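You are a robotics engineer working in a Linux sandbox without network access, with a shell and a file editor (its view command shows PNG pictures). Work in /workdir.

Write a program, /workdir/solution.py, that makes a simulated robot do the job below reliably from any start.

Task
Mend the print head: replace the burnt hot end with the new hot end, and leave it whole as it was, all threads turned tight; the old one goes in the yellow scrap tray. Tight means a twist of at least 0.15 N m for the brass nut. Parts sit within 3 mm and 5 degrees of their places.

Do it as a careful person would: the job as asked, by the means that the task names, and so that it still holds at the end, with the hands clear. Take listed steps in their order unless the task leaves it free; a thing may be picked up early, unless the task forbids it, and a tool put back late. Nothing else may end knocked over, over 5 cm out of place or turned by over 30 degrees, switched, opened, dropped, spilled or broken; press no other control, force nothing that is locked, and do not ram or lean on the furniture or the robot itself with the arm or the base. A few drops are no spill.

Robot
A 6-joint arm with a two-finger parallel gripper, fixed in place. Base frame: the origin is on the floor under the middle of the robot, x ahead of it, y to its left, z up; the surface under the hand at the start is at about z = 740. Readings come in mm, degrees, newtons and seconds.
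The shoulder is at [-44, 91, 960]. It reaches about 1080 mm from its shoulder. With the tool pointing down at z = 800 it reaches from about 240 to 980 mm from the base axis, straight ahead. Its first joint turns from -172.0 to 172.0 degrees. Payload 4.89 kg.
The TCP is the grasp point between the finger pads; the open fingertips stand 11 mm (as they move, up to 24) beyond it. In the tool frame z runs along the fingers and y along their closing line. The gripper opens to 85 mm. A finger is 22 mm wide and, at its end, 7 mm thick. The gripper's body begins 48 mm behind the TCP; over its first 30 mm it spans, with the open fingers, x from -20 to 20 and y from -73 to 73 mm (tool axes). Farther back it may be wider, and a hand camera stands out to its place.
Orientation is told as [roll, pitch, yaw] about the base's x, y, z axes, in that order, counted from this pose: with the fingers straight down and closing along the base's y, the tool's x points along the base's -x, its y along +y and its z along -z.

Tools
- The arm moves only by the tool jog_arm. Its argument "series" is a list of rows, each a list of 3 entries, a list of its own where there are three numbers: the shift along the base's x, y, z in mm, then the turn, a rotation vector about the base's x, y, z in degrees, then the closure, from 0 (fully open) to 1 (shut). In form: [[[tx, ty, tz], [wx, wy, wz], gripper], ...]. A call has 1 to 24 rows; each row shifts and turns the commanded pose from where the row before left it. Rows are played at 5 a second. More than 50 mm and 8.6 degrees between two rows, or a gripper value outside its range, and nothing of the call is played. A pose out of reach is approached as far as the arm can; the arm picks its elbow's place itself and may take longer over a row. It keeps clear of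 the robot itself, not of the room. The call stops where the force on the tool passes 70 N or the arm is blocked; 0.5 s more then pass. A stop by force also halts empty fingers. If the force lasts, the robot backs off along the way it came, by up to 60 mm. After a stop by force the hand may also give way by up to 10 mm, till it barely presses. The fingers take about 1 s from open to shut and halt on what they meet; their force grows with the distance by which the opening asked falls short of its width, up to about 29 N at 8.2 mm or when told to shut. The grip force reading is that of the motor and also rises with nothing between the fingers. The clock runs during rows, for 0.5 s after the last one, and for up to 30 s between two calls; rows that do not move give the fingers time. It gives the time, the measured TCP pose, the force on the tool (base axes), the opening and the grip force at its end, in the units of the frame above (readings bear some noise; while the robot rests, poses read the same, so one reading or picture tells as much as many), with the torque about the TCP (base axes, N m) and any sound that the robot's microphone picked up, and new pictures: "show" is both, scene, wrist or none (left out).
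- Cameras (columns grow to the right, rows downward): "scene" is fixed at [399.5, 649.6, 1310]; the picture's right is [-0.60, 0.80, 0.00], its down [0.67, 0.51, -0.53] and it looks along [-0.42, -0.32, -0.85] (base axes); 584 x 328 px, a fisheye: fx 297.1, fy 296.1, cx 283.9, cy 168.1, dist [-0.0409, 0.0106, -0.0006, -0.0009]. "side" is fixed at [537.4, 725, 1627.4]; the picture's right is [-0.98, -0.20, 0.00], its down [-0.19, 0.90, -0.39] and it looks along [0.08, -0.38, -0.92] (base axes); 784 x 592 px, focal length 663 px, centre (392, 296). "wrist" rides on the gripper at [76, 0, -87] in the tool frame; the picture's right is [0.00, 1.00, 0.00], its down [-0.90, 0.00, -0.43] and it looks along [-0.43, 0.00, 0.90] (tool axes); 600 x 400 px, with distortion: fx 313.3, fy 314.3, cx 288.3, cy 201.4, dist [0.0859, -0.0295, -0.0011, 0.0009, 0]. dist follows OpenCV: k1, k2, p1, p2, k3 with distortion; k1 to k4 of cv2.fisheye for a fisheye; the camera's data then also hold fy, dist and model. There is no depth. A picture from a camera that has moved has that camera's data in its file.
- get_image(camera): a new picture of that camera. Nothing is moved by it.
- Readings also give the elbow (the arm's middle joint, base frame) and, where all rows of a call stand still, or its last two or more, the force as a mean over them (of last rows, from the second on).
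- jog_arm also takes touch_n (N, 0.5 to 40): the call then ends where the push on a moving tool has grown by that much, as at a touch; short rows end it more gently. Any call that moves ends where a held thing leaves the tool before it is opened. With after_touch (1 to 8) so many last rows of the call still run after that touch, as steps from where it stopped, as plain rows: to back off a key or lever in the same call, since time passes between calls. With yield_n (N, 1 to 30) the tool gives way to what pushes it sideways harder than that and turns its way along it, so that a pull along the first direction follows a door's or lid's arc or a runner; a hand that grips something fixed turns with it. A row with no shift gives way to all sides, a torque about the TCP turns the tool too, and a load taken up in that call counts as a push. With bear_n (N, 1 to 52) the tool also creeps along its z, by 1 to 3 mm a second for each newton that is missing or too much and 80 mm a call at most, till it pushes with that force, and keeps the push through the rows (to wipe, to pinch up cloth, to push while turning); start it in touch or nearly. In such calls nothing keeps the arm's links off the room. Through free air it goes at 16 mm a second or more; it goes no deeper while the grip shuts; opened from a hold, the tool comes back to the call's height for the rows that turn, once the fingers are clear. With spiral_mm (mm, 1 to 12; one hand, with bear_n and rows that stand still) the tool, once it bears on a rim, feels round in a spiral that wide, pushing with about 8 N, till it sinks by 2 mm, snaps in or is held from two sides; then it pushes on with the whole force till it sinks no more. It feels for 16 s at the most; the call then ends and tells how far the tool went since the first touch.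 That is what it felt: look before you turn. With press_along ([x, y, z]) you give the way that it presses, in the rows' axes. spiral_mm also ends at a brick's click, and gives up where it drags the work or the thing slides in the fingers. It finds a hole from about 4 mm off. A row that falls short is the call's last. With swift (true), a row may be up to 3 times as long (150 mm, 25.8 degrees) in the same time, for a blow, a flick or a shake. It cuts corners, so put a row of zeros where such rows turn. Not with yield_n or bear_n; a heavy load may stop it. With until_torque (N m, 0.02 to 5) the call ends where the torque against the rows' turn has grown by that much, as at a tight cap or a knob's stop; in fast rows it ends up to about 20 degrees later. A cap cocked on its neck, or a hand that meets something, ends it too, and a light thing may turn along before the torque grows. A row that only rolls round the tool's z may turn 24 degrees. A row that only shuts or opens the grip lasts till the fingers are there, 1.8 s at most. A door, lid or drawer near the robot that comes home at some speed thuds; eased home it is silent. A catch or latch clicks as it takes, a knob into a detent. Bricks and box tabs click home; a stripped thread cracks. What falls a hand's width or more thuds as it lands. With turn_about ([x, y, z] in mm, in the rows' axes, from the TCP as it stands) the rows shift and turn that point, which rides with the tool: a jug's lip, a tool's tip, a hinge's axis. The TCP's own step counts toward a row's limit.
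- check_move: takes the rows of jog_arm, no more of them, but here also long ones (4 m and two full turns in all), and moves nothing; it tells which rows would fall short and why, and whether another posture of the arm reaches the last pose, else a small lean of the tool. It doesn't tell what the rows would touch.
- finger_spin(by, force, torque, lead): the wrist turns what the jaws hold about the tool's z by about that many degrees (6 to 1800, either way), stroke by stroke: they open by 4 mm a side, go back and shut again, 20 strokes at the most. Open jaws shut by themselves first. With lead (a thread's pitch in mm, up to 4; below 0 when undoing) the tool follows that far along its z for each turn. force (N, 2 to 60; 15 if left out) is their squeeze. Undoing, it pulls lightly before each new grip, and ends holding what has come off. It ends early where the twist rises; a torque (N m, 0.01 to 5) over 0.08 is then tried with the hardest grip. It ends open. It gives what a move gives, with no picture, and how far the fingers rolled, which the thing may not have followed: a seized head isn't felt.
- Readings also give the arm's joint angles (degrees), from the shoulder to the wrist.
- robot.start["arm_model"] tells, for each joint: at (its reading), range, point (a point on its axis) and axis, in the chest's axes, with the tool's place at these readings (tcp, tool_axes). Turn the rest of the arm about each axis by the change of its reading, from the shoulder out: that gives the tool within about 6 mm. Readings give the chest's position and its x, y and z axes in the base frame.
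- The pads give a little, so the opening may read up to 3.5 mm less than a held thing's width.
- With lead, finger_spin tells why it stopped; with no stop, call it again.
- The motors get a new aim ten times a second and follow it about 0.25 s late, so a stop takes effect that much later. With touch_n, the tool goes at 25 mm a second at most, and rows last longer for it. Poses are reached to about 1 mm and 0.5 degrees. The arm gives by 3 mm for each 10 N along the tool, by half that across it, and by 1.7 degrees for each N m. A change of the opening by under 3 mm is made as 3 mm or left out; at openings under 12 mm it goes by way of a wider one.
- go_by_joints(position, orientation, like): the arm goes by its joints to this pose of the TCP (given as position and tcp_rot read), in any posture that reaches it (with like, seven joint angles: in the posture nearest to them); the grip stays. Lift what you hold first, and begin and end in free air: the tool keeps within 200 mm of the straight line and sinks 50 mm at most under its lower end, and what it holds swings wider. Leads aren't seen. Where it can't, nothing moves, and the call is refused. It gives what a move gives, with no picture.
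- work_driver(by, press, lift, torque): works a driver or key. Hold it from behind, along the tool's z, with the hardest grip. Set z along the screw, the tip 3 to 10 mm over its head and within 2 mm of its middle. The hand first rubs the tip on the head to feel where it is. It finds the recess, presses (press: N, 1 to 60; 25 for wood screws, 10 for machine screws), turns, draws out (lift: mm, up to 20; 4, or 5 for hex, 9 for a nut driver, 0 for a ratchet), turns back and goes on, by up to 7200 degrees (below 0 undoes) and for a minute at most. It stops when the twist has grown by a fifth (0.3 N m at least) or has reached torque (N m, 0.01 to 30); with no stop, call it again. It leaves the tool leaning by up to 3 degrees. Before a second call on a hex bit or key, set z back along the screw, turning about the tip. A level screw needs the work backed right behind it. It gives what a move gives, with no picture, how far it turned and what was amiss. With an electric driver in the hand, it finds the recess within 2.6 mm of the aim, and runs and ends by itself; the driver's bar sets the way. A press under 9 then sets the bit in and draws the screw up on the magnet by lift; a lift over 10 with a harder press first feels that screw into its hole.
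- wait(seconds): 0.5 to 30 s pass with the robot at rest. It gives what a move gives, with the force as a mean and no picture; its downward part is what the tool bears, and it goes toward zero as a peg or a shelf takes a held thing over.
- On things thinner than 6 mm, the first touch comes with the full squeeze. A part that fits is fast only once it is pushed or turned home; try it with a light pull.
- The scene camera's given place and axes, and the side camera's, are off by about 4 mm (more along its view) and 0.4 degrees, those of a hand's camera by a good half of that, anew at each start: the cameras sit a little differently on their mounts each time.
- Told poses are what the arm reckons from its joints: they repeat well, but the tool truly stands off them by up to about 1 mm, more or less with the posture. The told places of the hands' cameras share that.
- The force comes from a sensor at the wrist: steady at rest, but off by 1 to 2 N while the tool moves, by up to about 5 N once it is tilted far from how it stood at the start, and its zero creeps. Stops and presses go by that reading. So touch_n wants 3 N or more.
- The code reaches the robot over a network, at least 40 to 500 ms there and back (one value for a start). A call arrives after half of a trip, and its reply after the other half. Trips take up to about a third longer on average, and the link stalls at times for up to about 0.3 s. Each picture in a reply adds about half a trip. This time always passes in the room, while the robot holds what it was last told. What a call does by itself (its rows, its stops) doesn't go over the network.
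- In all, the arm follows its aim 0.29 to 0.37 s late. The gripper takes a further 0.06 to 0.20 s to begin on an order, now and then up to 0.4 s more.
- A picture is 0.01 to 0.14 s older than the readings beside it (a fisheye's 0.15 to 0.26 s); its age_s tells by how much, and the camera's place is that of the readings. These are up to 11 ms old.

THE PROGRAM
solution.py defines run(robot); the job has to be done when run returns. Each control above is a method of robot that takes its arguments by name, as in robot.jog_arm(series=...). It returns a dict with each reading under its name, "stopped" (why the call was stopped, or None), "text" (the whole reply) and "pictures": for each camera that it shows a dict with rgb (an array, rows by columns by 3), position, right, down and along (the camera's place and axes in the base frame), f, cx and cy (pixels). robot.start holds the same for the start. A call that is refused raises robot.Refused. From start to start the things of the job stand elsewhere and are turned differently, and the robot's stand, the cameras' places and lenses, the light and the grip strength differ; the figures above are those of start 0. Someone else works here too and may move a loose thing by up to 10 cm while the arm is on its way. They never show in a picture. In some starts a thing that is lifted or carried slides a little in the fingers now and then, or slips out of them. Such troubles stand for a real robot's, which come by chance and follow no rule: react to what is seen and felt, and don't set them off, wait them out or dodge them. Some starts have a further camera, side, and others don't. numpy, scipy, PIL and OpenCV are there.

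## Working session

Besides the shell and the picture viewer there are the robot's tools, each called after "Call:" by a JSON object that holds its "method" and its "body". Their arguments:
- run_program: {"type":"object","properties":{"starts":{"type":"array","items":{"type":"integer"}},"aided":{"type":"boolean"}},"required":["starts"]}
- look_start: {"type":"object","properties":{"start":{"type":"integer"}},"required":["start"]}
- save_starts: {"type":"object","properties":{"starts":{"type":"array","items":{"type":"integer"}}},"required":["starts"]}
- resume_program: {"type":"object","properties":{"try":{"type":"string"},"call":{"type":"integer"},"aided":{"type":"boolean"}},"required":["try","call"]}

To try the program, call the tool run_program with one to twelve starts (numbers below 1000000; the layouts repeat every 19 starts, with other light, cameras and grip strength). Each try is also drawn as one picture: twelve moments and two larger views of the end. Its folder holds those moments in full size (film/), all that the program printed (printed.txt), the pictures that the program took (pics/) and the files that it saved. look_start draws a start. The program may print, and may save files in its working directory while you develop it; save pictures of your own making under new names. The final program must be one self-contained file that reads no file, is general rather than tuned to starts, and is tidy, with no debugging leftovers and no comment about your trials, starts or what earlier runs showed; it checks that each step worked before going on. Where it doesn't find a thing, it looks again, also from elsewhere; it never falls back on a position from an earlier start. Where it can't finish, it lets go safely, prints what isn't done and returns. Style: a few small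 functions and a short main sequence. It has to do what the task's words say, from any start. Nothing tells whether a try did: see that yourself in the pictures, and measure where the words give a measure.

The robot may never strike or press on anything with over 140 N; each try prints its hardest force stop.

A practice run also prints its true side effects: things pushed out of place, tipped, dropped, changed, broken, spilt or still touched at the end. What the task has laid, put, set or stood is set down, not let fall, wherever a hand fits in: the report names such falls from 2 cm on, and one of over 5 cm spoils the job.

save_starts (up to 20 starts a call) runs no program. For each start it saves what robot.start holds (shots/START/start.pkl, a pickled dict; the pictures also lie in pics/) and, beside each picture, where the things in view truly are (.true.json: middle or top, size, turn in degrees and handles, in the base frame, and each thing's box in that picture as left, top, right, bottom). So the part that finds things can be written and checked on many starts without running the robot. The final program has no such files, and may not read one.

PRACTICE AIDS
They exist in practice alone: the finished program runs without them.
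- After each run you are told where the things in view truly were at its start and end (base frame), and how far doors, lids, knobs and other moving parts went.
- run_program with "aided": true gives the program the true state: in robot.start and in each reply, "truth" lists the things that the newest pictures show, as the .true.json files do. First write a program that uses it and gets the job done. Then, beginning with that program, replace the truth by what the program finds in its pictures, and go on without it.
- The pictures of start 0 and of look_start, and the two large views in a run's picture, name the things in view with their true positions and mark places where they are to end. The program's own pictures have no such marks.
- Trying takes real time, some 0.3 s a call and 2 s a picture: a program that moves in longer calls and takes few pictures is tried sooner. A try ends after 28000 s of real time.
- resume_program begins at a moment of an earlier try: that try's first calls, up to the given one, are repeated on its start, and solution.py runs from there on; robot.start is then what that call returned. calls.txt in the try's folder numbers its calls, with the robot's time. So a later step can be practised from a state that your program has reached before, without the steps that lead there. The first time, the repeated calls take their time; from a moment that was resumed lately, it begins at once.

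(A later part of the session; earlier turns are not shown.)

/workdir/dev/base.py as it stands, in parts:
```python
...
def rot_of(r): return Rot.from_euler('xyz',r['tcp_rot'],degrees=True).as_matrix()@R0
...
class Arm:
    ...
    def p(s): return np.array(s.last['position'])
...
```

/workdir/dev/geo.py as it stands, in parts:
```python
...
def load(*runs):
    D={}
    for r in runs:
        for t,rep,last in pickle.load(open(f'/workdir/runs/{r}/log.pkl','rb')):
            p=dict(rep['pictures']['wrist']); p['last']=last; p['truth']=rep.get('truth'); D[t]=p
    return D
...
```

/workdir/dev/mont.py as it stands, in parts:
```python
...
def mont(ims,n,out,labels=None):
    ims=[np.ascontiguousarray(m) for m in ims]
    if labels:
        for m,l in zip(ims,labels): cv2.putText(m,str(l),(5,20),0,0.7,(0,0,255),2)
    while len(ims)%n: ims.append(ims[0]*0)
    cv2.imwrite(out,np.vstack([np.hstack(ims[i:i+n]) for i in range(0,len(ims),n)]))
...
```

View /workdir/pics/m.png

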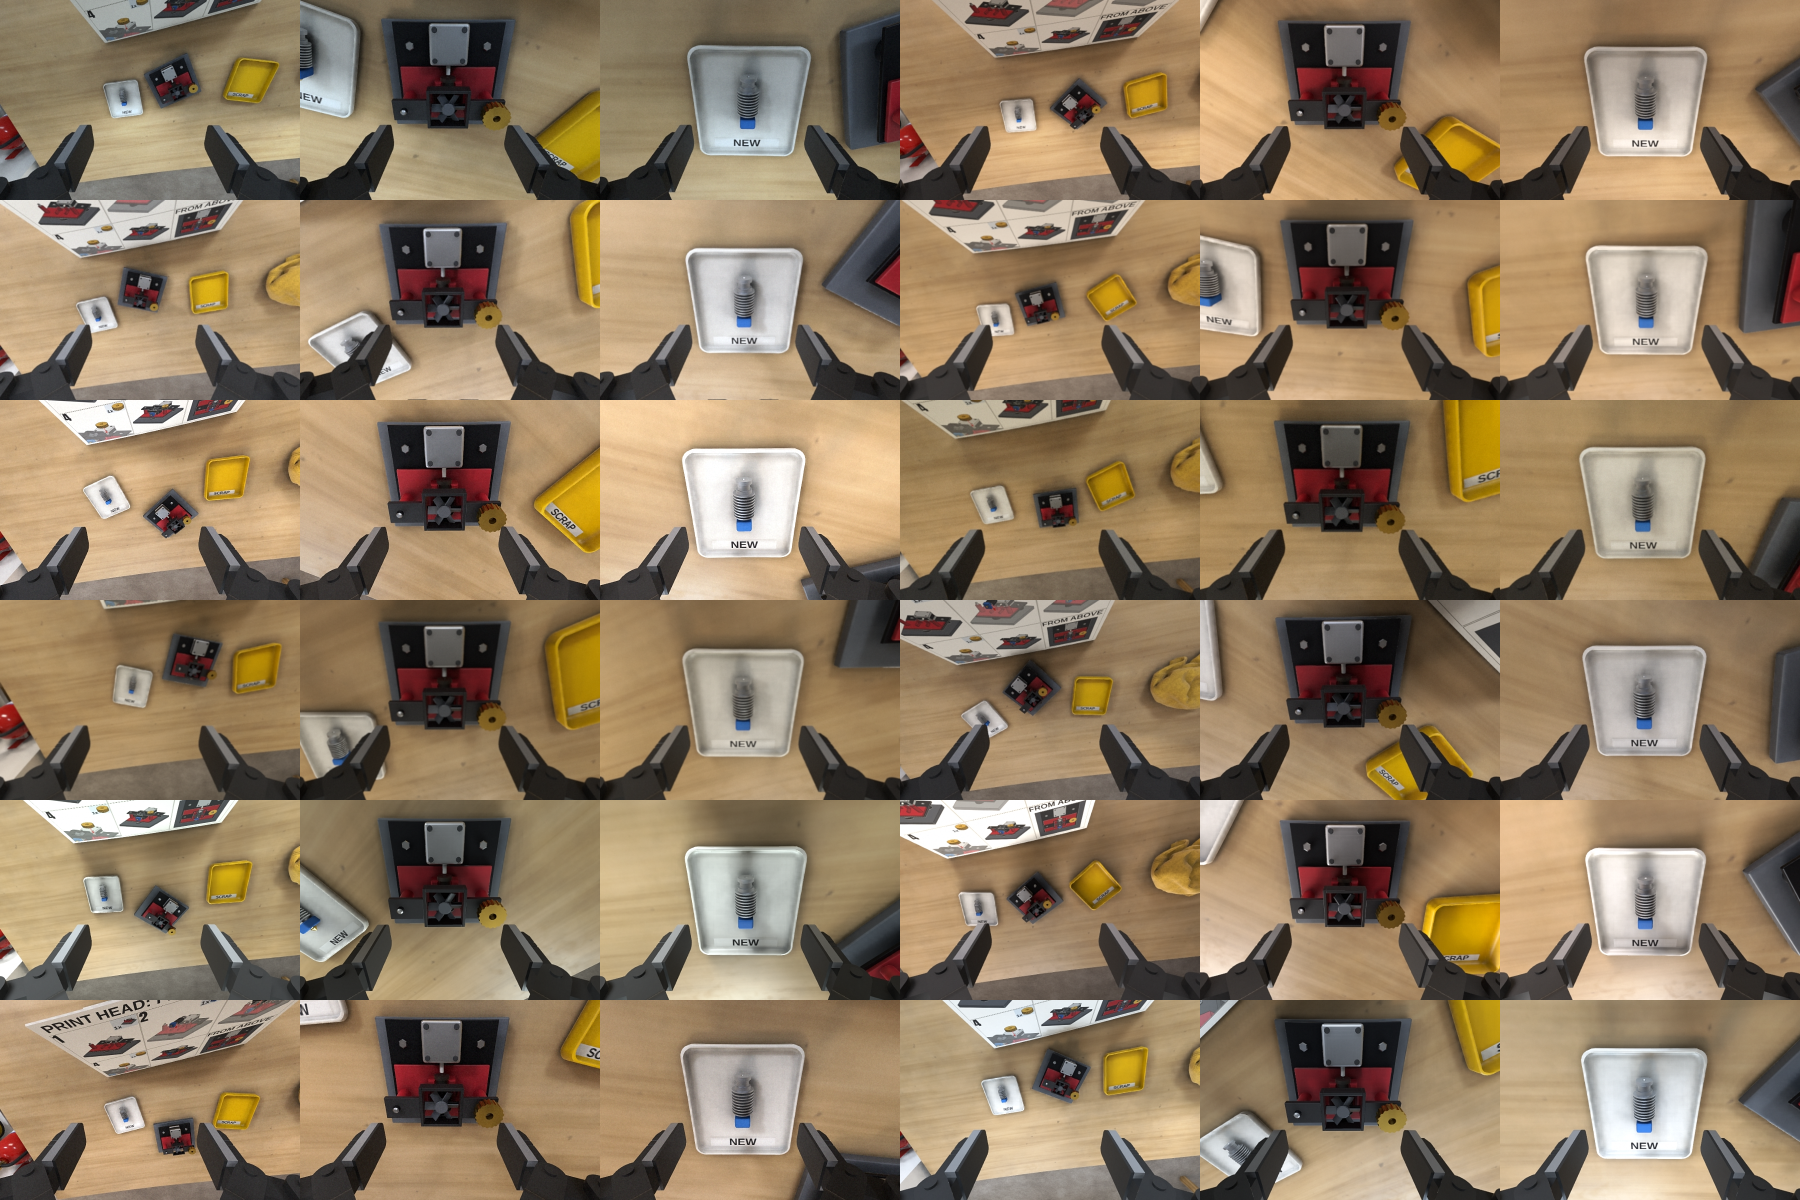

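```bash
cd /workdir; ls; ls dev runs; cat dev/base.py; cat dev/geo.py; cat dev/mont.py
```

```text
dev
pics
runs
shots
solution.py
start0
dev:
base.py
geo.py
mont.py

runs:
002_start0
003_start0
004_start0
005_start0
006_start0
007_start20
007_start21
007_start22
007_start23
007_start24
007_start25
007_start26
007_start27
007_start28
007_start29
007_start30
007_start31
import numpy as np, cv2, pickle
from scipy.spatial.transform import Rotation as Rot
R0=np.diag([-1.,1,-1])
def rot_of(r): return Rot.from_euler('xyz',r['tcp_rot'],degrees=True).as_matrix()@R0
def Rz(a): return Rot.from_euler('z',a,degrees=True).as_matrix()
def Ry(a): return Rot.from_euler('y',a,degrees=True).as_matrix()
def Rx(a): return Rot.from_euler('x',a,degrees=True).as_matrix()
def down(yaw,pitch=0): return Rz(yaw)@Ry(pitch)@R0
CAM=np.array([76.,0,-87]); CAL=np.array([-0.43,0,0.9]); CAL/=np.linalg.norm(CAL)
LOG=[]
class Arm:
    def __init__(s,robot):
        s.r=robot; s.last=robot.start; s.g=0.0 if robot.start['width']>80 else 1.0
    @property
    def p(s): return np.array(s.last['position'])
    @property
    def R(s): return rot_of(s.last)
    def note(s,tag,r):
        s.last=r
        print(tag,'t',r['time'],'p',r['position'],'rot',r['tcp_rot'],'F',r['contact_force'],'T',r['torque'],'w',r['width'],'ff',r['finger_force'],'stop',r['stopped'])
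        return r
    def jog(s,rows,tag='jog',**kw):
        return s.note(tag,s.r.jog_arm(series=rows,**kw))
    def go(s,p,R=None,g=None,step=40,astep=8,tag='go',**kw):
        if g is not None: s.g=g
        d=np.array(p,float)-s.p
        w=np.zeros(3) if R is None else Rot.from_matrix(R@s.R.T).as_rotvec(degrees=True)
        n=int(max(1,np.ceil(np.linalg.norm(d)/step),np.ceil(np.linalg.norm(w)/astep)))
        row=[(d/n).tolist(),(w/n).tolist(),s.g]
        while n>0:
            k=min(n,24); n-=k
            r=s.jog([row]*k,tag,**kw)
            if r['stopped']: break
        return r
    def grip(s,g,n=1):
        s.g=g
        return s.jog([[[0,0,0],[0,0,0],g]]*n,'grip')
    def snap(s,tag,cam='wrist'):
        r=s.r.get_image(camera=cam)
        LOG.append((tag,r,s.last)); pickle.dump(LOG,open('log.pkl','wb'))
        return r['pictures'][cam]
    def view(s,target,yaw,pitch,dist,tag):
        R=down(yaw,pitch)
        p=np.array(target)-R@CAL*dist-R@CAM
        s.go(p,R,tag=tag)
        return s.snap(tag)
import pickle,cv2,numpy as np,sys
sys.path.insert(0,'/workdir/dev')
from base import *
from mont import mont
def load(*runs):
    D={}
    for r in runs:
        for t,rep,last in pickle.load(open(f'/workdir/runs/{r}/log.pkl','rb')):
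            p=dict(rep['pictures']['wrist']); p['last']=last; p['truth']=rep.get('truth'); D[t]=p
    return D
def proj(p,X):
    M=np.array([p['right'],p['down'],p['along']]); c=(np.asarray(X,float).reshape(-1,3)-p['position'])@M.T
    K=np.array([[p['f'],0,p['cx']],[0,p['fy'],p['cy']],[0,0,1]])
    return cv2.projectPoints(c,np.zeros(3),np.zeros(3),K,np.array(p['dist']))[0][:,0]
def ortho(p,o,yaw,z,xr,yr,s=8):
    xs=np.arange(xr[0],xr[1],1/s); ys=np.arange(yr[0],yr[1],1/s)
    X,Y=np.meshgrid(xs,ys,indexing='ij')
    P=np.stack([X,Y,0*X+z],-1).reshape(-1,3)@Rz(yaw).T+o
    uv=proj(p,P).reshape(X.shape+(2,)).astype(np.float32)
    m=cv2.remap(p['rgb'][...,::-1],uv[...,0],uv[...,1],cv2.INTER_CUBIC)
    m=(255*(m/255.)**0.6).astype(np.uint8)
    for x in range(int(np.ceil(xr[0]/10))*10,xr[1],10):
        r=int((x-xr[0])*s); m[r,::4]=(0,255,0); cv2.putText(m,str(x),(0,r),0,0.4,(0,255,255),1)
    for y in range(int(np.ceil(yr[0]/10))*10,yr[1],10):
        c=int((y-yr[0])*s); m[::4,c]=(0,255,0); cv2.putText(m,str(y),(c,m.shape[0]-3),0,0.4,(0,255,255),1)
    return m
import sys,pickle,cv2,numpy as np
def mont(ims,n,out,labels=None):
    ims=[np.ascontiguousarray(m) for m in ims]
    if labels:
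        for m,l in zip(ims,labels): cv2.putText(m,str(l),(5,20),0,0.7,(0,0,255),2)
    while len(ims)%n: ims.append(ims[0]*0)
    cv2.imwrite(out,np.vstack([np.hstack(ims[i:i+n]) for i in range(0,len(ims),n)]))
if __name__=='__main__':
    L=pickle.load(open(sys.argv[1]+'/log.pkl','rb'))
    tags=sys.argv[4].split(',') if len(sys.argv)>4 else [l[0] for l in L]
    sc=float(sys.argv[3]); ims=[];lab=[]
    for t,r,_ in L:
        if t in tags:
            m=list(r['pictures'].values())[0]['rgb'][...,::-1]
            if len(sys.argv)>5:
                x0,y0,x1,y1=map(int,sys.argv[5].split(',')); m=m[y0:y1,x0:x1]
            ims.append(cv2.resize(m,None,fx=sc,fy=sc,interpolation=cv2.INTER_CUBIC)); lab.append(t)
    mont(ims,int(sys.argv[2]),'/workdir/pics/m.png',lab)
```

```bash
cd /workdir; cat solution.py | sed -n '/^def run/,$p'; ls runs/007_start20 runs/007_start20/pics; cat shots/0/pics/000_wrist.true.json 2>/dev/null | head -100
```

```text
def run(robot):
    a=Arm(robot); a.g=0; T={}
    def upd():
        for t in LOG[-1][1]['truth']:
            if 'centre' in t: T[t['name']]=t
    a.go([a.p[0],a.p[1],1150])
    for b in (35,):
        c,s=np.cos(np.radians(b)),np.sin(np.radians(b))
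        a.go([620*c,620*s,1150],down(b)); a.snap('survey'); upd()
    th=T['spare print head']['yaw']-90
    H=np.array(T['fan shroud']['centre']); H[2]=780
    a.go([H[0],H[1],1100],down(th))
    a.go([H[0],H[1],1000],down(th)); a.snap('over'); upd()
    for d,z in ((-90,870),(0,860),(90,870)):
        a.go([H[0],H[1],z],down(th+d)); a.snap(f'head{d}'); upd()
    N=T['new hot end']; p=N['centre']
    a.go([p[0],p[1],900],down(N['yaw']-90)); a.snap('new900')
    a.go([p[0],p[1],815],down(N['yaw']-90)); a.snap('new815')
    a.go([p[0],p[1],900])
    N=T['yellow scrap tray']; p=N['centre']
    a.go([p[0],p[1],900],down(N['yaw']-90)); a.snap('tray900')
runs/007_start20:
calls.txt
film
film.png
log.pkl
pics
printed.txt
solution.py

runs/007_start20/pics:
000_scene.json
000_scene.png
000_side.json
000_side.png
000_wrist.json
000_wrist.png
003_wrist.json
003_wrist.png
007_wrist.json
007_wrist.png
009_wrist.json
009_wrist.png
012_wrist.json
012_wrist.png
015_wrist.json
015_wrist.png
017_wrist.json
017_wrist.png
020_wrist.json
020_wrist.png
023_wrist.json
023_wrist.png
{"time_s": 0.0, "things": [{"name": "spare print head", "centre": [563.0, 331.0, 780.0], "size": [145.0, 135.0, 81.0], "yaw": 109.0, "tilt": 0, "foot_top_z": [740.0, 821.0], "box": [93, 260, 241, 352]}, {"name": "new hot end", "centre": [740.0, 220.0, 755.0], "size": [22.0, 60.0, 22.0], "yaw": 137.0, "tilt": 0, "foot_top_z": [744.0, 766.0], "box": [113, 398, 132, 406]}, {"name": "fan shroud", "centre": [575.0, 334.0, 795.0], "size": [108.0, 42.0, 33.0], "yaw": 109.0, "tilt": 0, "foot_top_z": [779.0, 812.0], "box": [140, 330, 205, 380]}, {"name": "brass nut", "centre": [561.0, 375.0, 819.0], "size": [25.0, 25.0, 14.0], "yaw": 109.0, "tilt": 0, "foot_top_z": [812.0, 826.0], "box": [175, 350, 200, 375]}, {"name": "burnt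 hot end", "centre": [578.0, 336.0, 787.0], "size": [22.0, 60.0, 22.0], "yaw": 109.0, "tilt": 0, "foot_top_z": [776.0, 798.0], "box": [156, 329, 174, 366]}, {"name": "yellow scrap tray", "top": [472.0, 534.0, 744.0], "size": [104.0, 120.0], "yaw": 130.0}, {"name": "yellow scrap tray", "centre": [472.0, 534.0, 752.0], "size": [115.0, 130.0, 25.0], "yaw": 130.0, "tilt": 0, "foot_top_z": [740.0, 765.0], "box": [257, 199, 392, 319]}, {"name": "yellow t-shirt", "centre": [266.0, 693.0, 771.0], "corners": [[318.0, 782.0, 753.0], [203.0, 792.0, 743.0], [172.0, 651.0, 757.0], [339.0, 608.0, 789.0]], "top_z": 837.0, "own_corners": [[223.0, 689.0, 742.0], [272.0, 723.0, 741.0], [305.0, 777.0, 741.0], [259.0, 634.0, 741.0]], "lies_open": 0.2, "neck": [317.0, 722.0, 762.0], "box": [395, -9, 605, 177]}, {"name": "leaflet", "centre": [398.0, 182.0, 873.0], "size": [420.0, 193.0, 265.0], "yaw": 136.0, "tilt": 0, "foot_top_z": [740.0, 1005.0], "box": [-27, -8, 198, 362]}]}
```

```bash
cd /workdir; python3 dev/mont.py runs/007_start20 3 1; cp pics/m.png pics/m20.png; python3 dev/mont.py runs/002_start0 3 1 top,y109,y109l,y150,y199,y-71,y-71l,new,new2; cp pics/m.png pics/m0.png
```

```text
(no output)
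```

View /workdir/pics/m20.png

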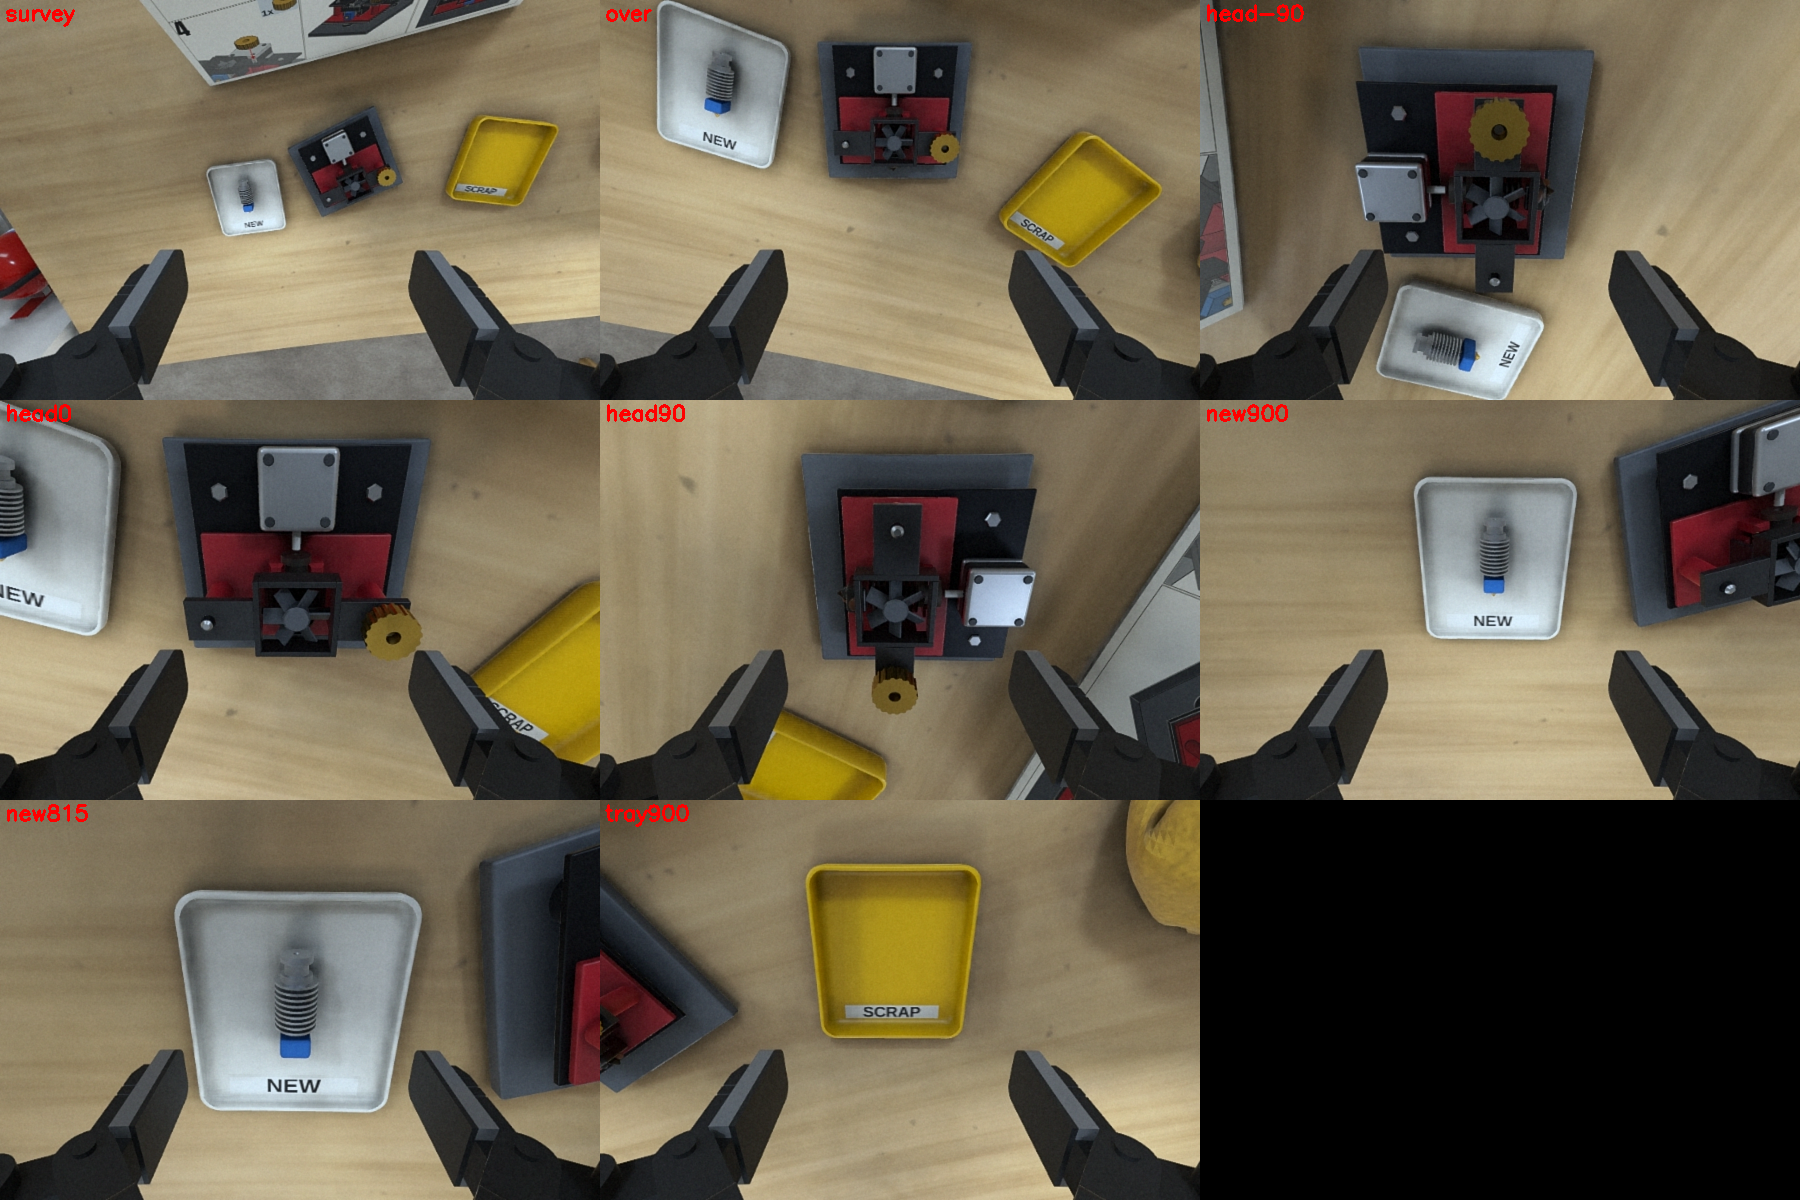

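View /workdir/pics/m0.png

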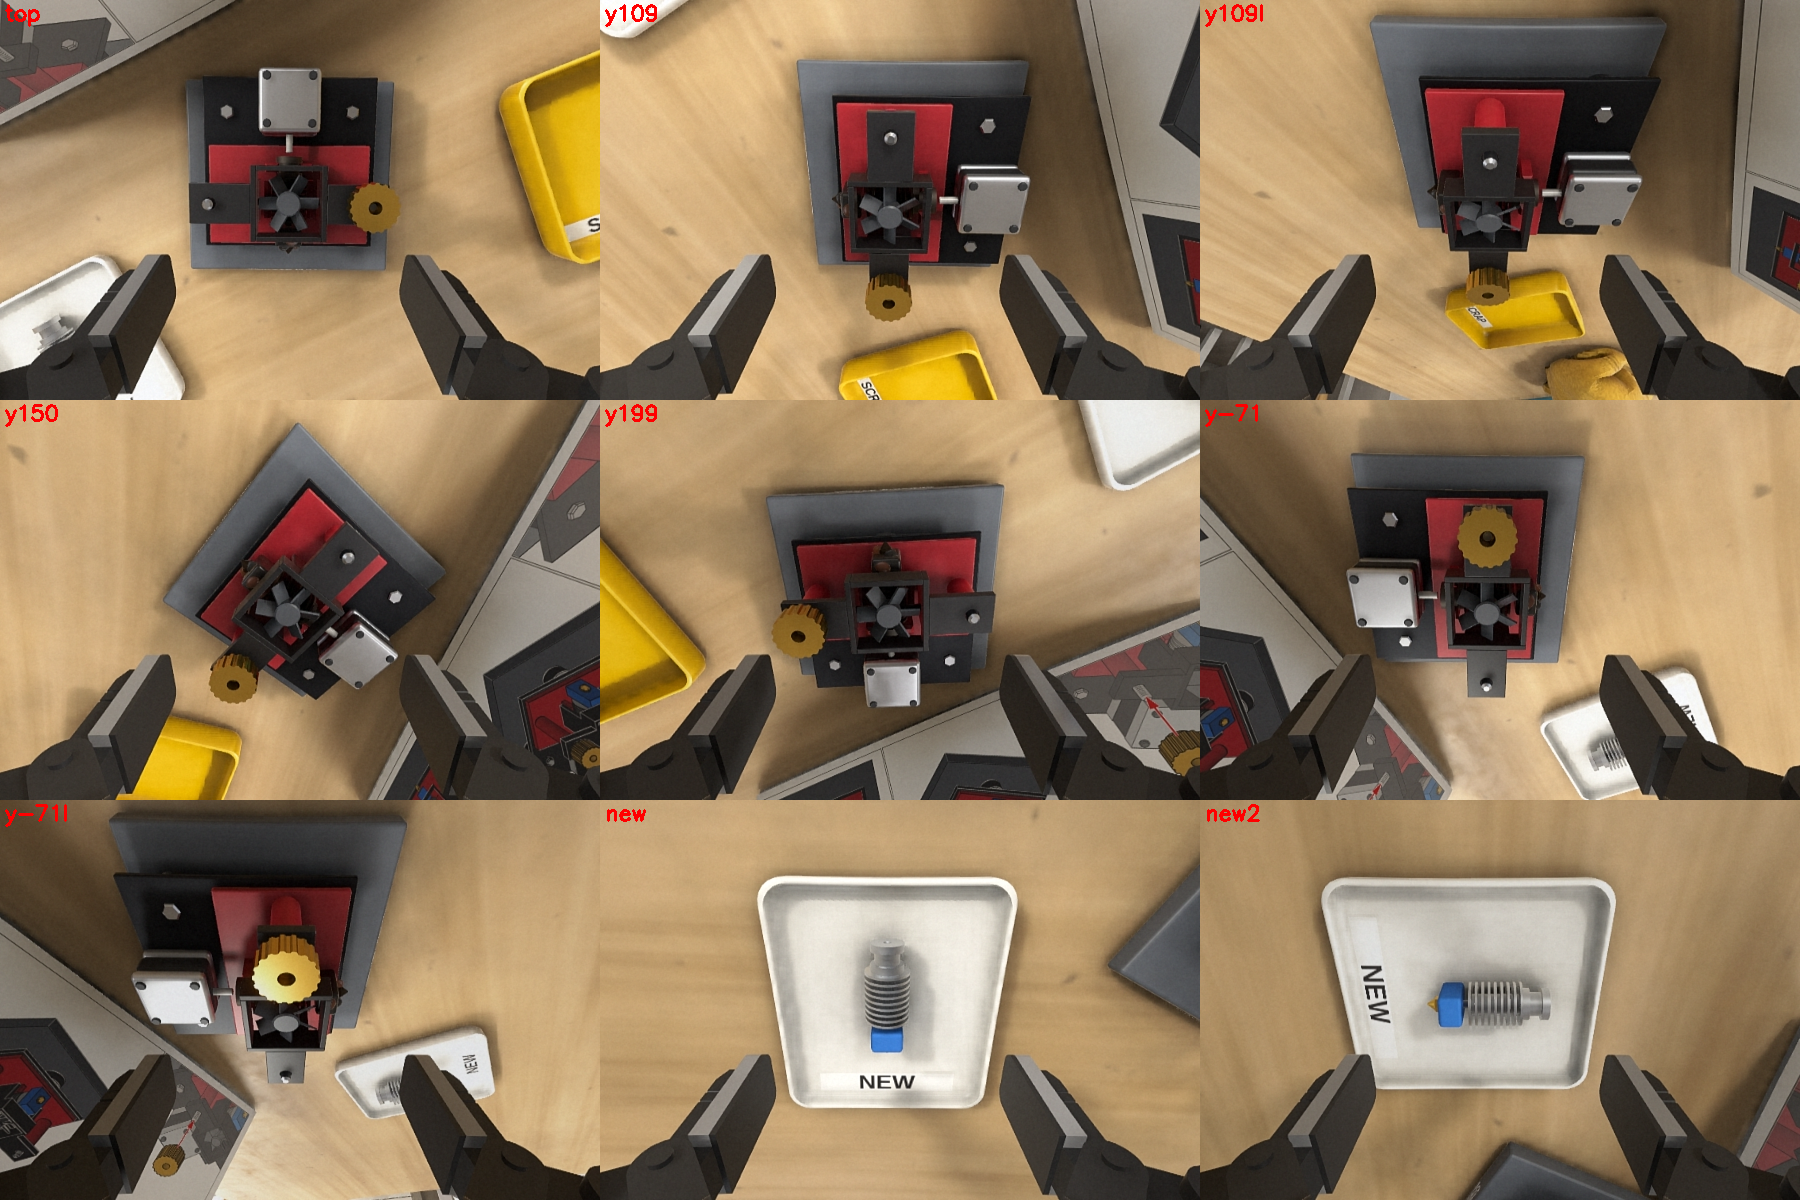

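```bash
cd /workdir; cat > /tmp/a.py <<'E'
import sys; sys.path.insert(0,'/workdir/dev')
from geo import *
np.set_printoptions(precision=3,suppress=True)
for r in ['002_start0']+[f'007_start{i}' for i in range(20,32)]:
    D=load(r); p=list(D.values())[2]; R=rot_of(p['last'])
    print(r,(np.array(p['position'])-p['last']['position'])@R,np.array(p['along'])@R,np.array(p['right'])@R,p['f'],p['fy'],p['cx'],p['cy'],p['dist'],p['rgb'].shape)
E
python3 /tmp/a.py
cat > /tmp/b.py <<'E'
import sys; sys.path.insert(0,'/workdir/dev')
from geo import *
D=load('003_start0','004_start0','005_start0','006_start0')
print(list(D))
tags=['held','nutup','nutdown','nonut109','shr_at','shr_held','shr_60','shr_free','shr_down']
tags+=[t for t in D if t[0] in 'SB']
mont([D[t]['rgb'][...,::-1] for t in tags],4,'/workdir/pics/m1.png',tags)
tags=[t for t in D if t[0] in 'bEnNs' and t not in tags]
print(tags)
mont([D[t]['rgb'][...,::-1] for t in tags],4,'/workdir/pics/m2.png',tags)
E
python3 /tmp/b.py
```

```text
002_start0 [ 74.647  -0.194 -86.788] [-0.432 -0.001  0.902] [-0.001  1.     0.001] 313.3 314.3 288.3 201.4 [ 0.086 -0.029 -0.001  0.001  0.   ] (400, 600, 3)
007_start20 [ 74.976  -0.039 -86.5  ] [-0.432  0.003  0.902] [ 0.001  1.    -0.003] 313.3 314.3 288.3 201.4 [ 0.086 -0.029 -0.001  0.001  0.   ] (400, 600, 3)
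007_start21 [ 74.931   0.107 -86.539] [-0.432 -0.001  0.902] [-0.001  1.     0.001] 313.3 314.3 288.3 201.4 [ 0.086 -0.029 -0.001  0.001  0.   ] (400, 600, 3)
007_start22 [ 76.676   0.344 -86.234] [-0.43  -0.003  0.903] [-0.002  1.     0.002] 313.3 314.3 288.3 201.4 [ 0.086 -0.029 -0.001  0.001  0.   ] (400, 600, 3)
007_start23 [ 76.061  -0.808 -86.332] [-0.431  0.001  0.903] [ 0.002  1.    -0.001] 313.3 314.3 288.3 201.4 [ 0.086 -0.029 -0.001  0.001  0.   ] (400, 600, 3)
007_start24 [ 76.755   0.298 -86.466] [-0.431  0.001  0.903] [ 0.001  1.    -0.   ] 313.3 314.3 288.3 201.4 [ 0.086 -0.029 -0.001  0.001  0.   ] (400, 600, 3)
007_start25 [ 76.387   0.642 -86.735] [-0.43  -0.     0.903] [-0.001  1.     0.   ] 313.3 314.3 288.3 201.4 [ 0.086 -0.029 -0.001  0.001  0.   ] (400, 600, 3)
007_start26 [ 75.779  -0.8   -86.363] [-0.432  0.001  0.902] [ 0.001  1.    -0.   ] 313.3 314.3 288.3 201.4 [ 0.086 -0.029 -0.001  0.001  0.   ] (400, 600, 3)
007_start27 [ 76.739   0.112 -86.499] [-0.431 -0.     0.902] [0.002 1.    0.001] 313.3 314.3 288.3 201.4 [ 0.086 -0.029 -0.001  0.001  0.   ] (400, 600, 3)
007_start28 [ 75.062  -0.487 -86.668] [-0.431  0.002  0.902] [ 0.003  1.    -0.001] 313.3 314.3 288.3 201.4 [ 0.086 -0.029 -0.001  0.001  0.   ] (400, 600, 3)
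007_start29 [ 75.519   0.361 -86.832] [-0.43  -0.     0.903] [-0.  1. -0.] 313.3 314.3 288.3 201.4 [ 0.086 -0.029 -0.001  0.001  0.   ] (400, 600, 3)
007_start30 [ 75.327  -0.017 -87.201] [-0.433 -0.001  0.901] [-0.003  1.    -0.001] 313.3 314.3 288.3 201.4 [ 0.086 -0.029 -0.001  0.001  0.   ] (400, 600, 3)
007_start31 [ 74.856   0.528 -86.299] [-0.43   0.     0.903] [-0.     1.    -0.001] 313.3 314.3 288.3 201.4 [ 0.086 -0.029 -0.001  0.001  0.   ] (400, 600, 3)
['g0', 'g0.3', 'g0.5', 'g0.6', 'g0.7', 'g0.75', 'g0.85', 'g1', 'above', 'at', 'held', 'spin0', 'spin1', 'spin2', 'spin3', 'nutup', 'nutheld', 'nutdown', 'nonut19', 'nonut109', 'shr_at', 'shr_held', 'shr_10', 'shr_60', 'shr_free', 'shr_down', 'S109_0', 'S109_-30', 'S150_-30', 'S190_-30', 'S19_0', 'S19_20', 'S-71_0', 'B-71_0', 'B-71_-20', 'B19_0', 'B19_20', 'B109_0', 'B109_-20', 'B150_-20', 'B190_-20', 'B190_0', 'b_above', 'b_at', 'b_held', 'b_10', 'b_80', 'b_free', 'b_down', 'E-71_0', 'E-71_-20', 'E19_0', 'E109_0', 'E109_-20', 'E150_-20', 'E190_-20', 'E190_0', 'n_above', 'n_at', 'n_held', 'n_up', 'n_over', 'n_over2', 'n_in', 'n_down', 'N19_0', 'N109_0', 'N109_-20', 's_above', 's_held', 's_over', 's_over2', 's_in', 's_down', 'nut_above', 'nut_held', 'nut_over', 'nut_over2', 'nut_on', 'end']
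['spin0', 'spin1', 'spin2', 'spin3', 'nutheld', 'nonut19', 'shr_10', 'b_above', 'b_at', 'b_held', 'b_10', 'b_80', 'b_free', 'b_down', 'E-71_0', 'E-71_-20', 'E19_0', 'E109_0', 'E109_-20', 'E150_-20', 'E190_-20', 'E190_0', 'n_above', 'n_at', 'n_held', 'n_up', 'n_over', 'n_over2', 'n_in', 'n_down', 'N19_0', 'N109_0', 'N109_-20', 's_above', 's_held', 's_over', 's_over2', 's_in', 's_down', 'nut_above', 'nut_held', 'nut_over', 'nut_over2', 'nut_on']
```

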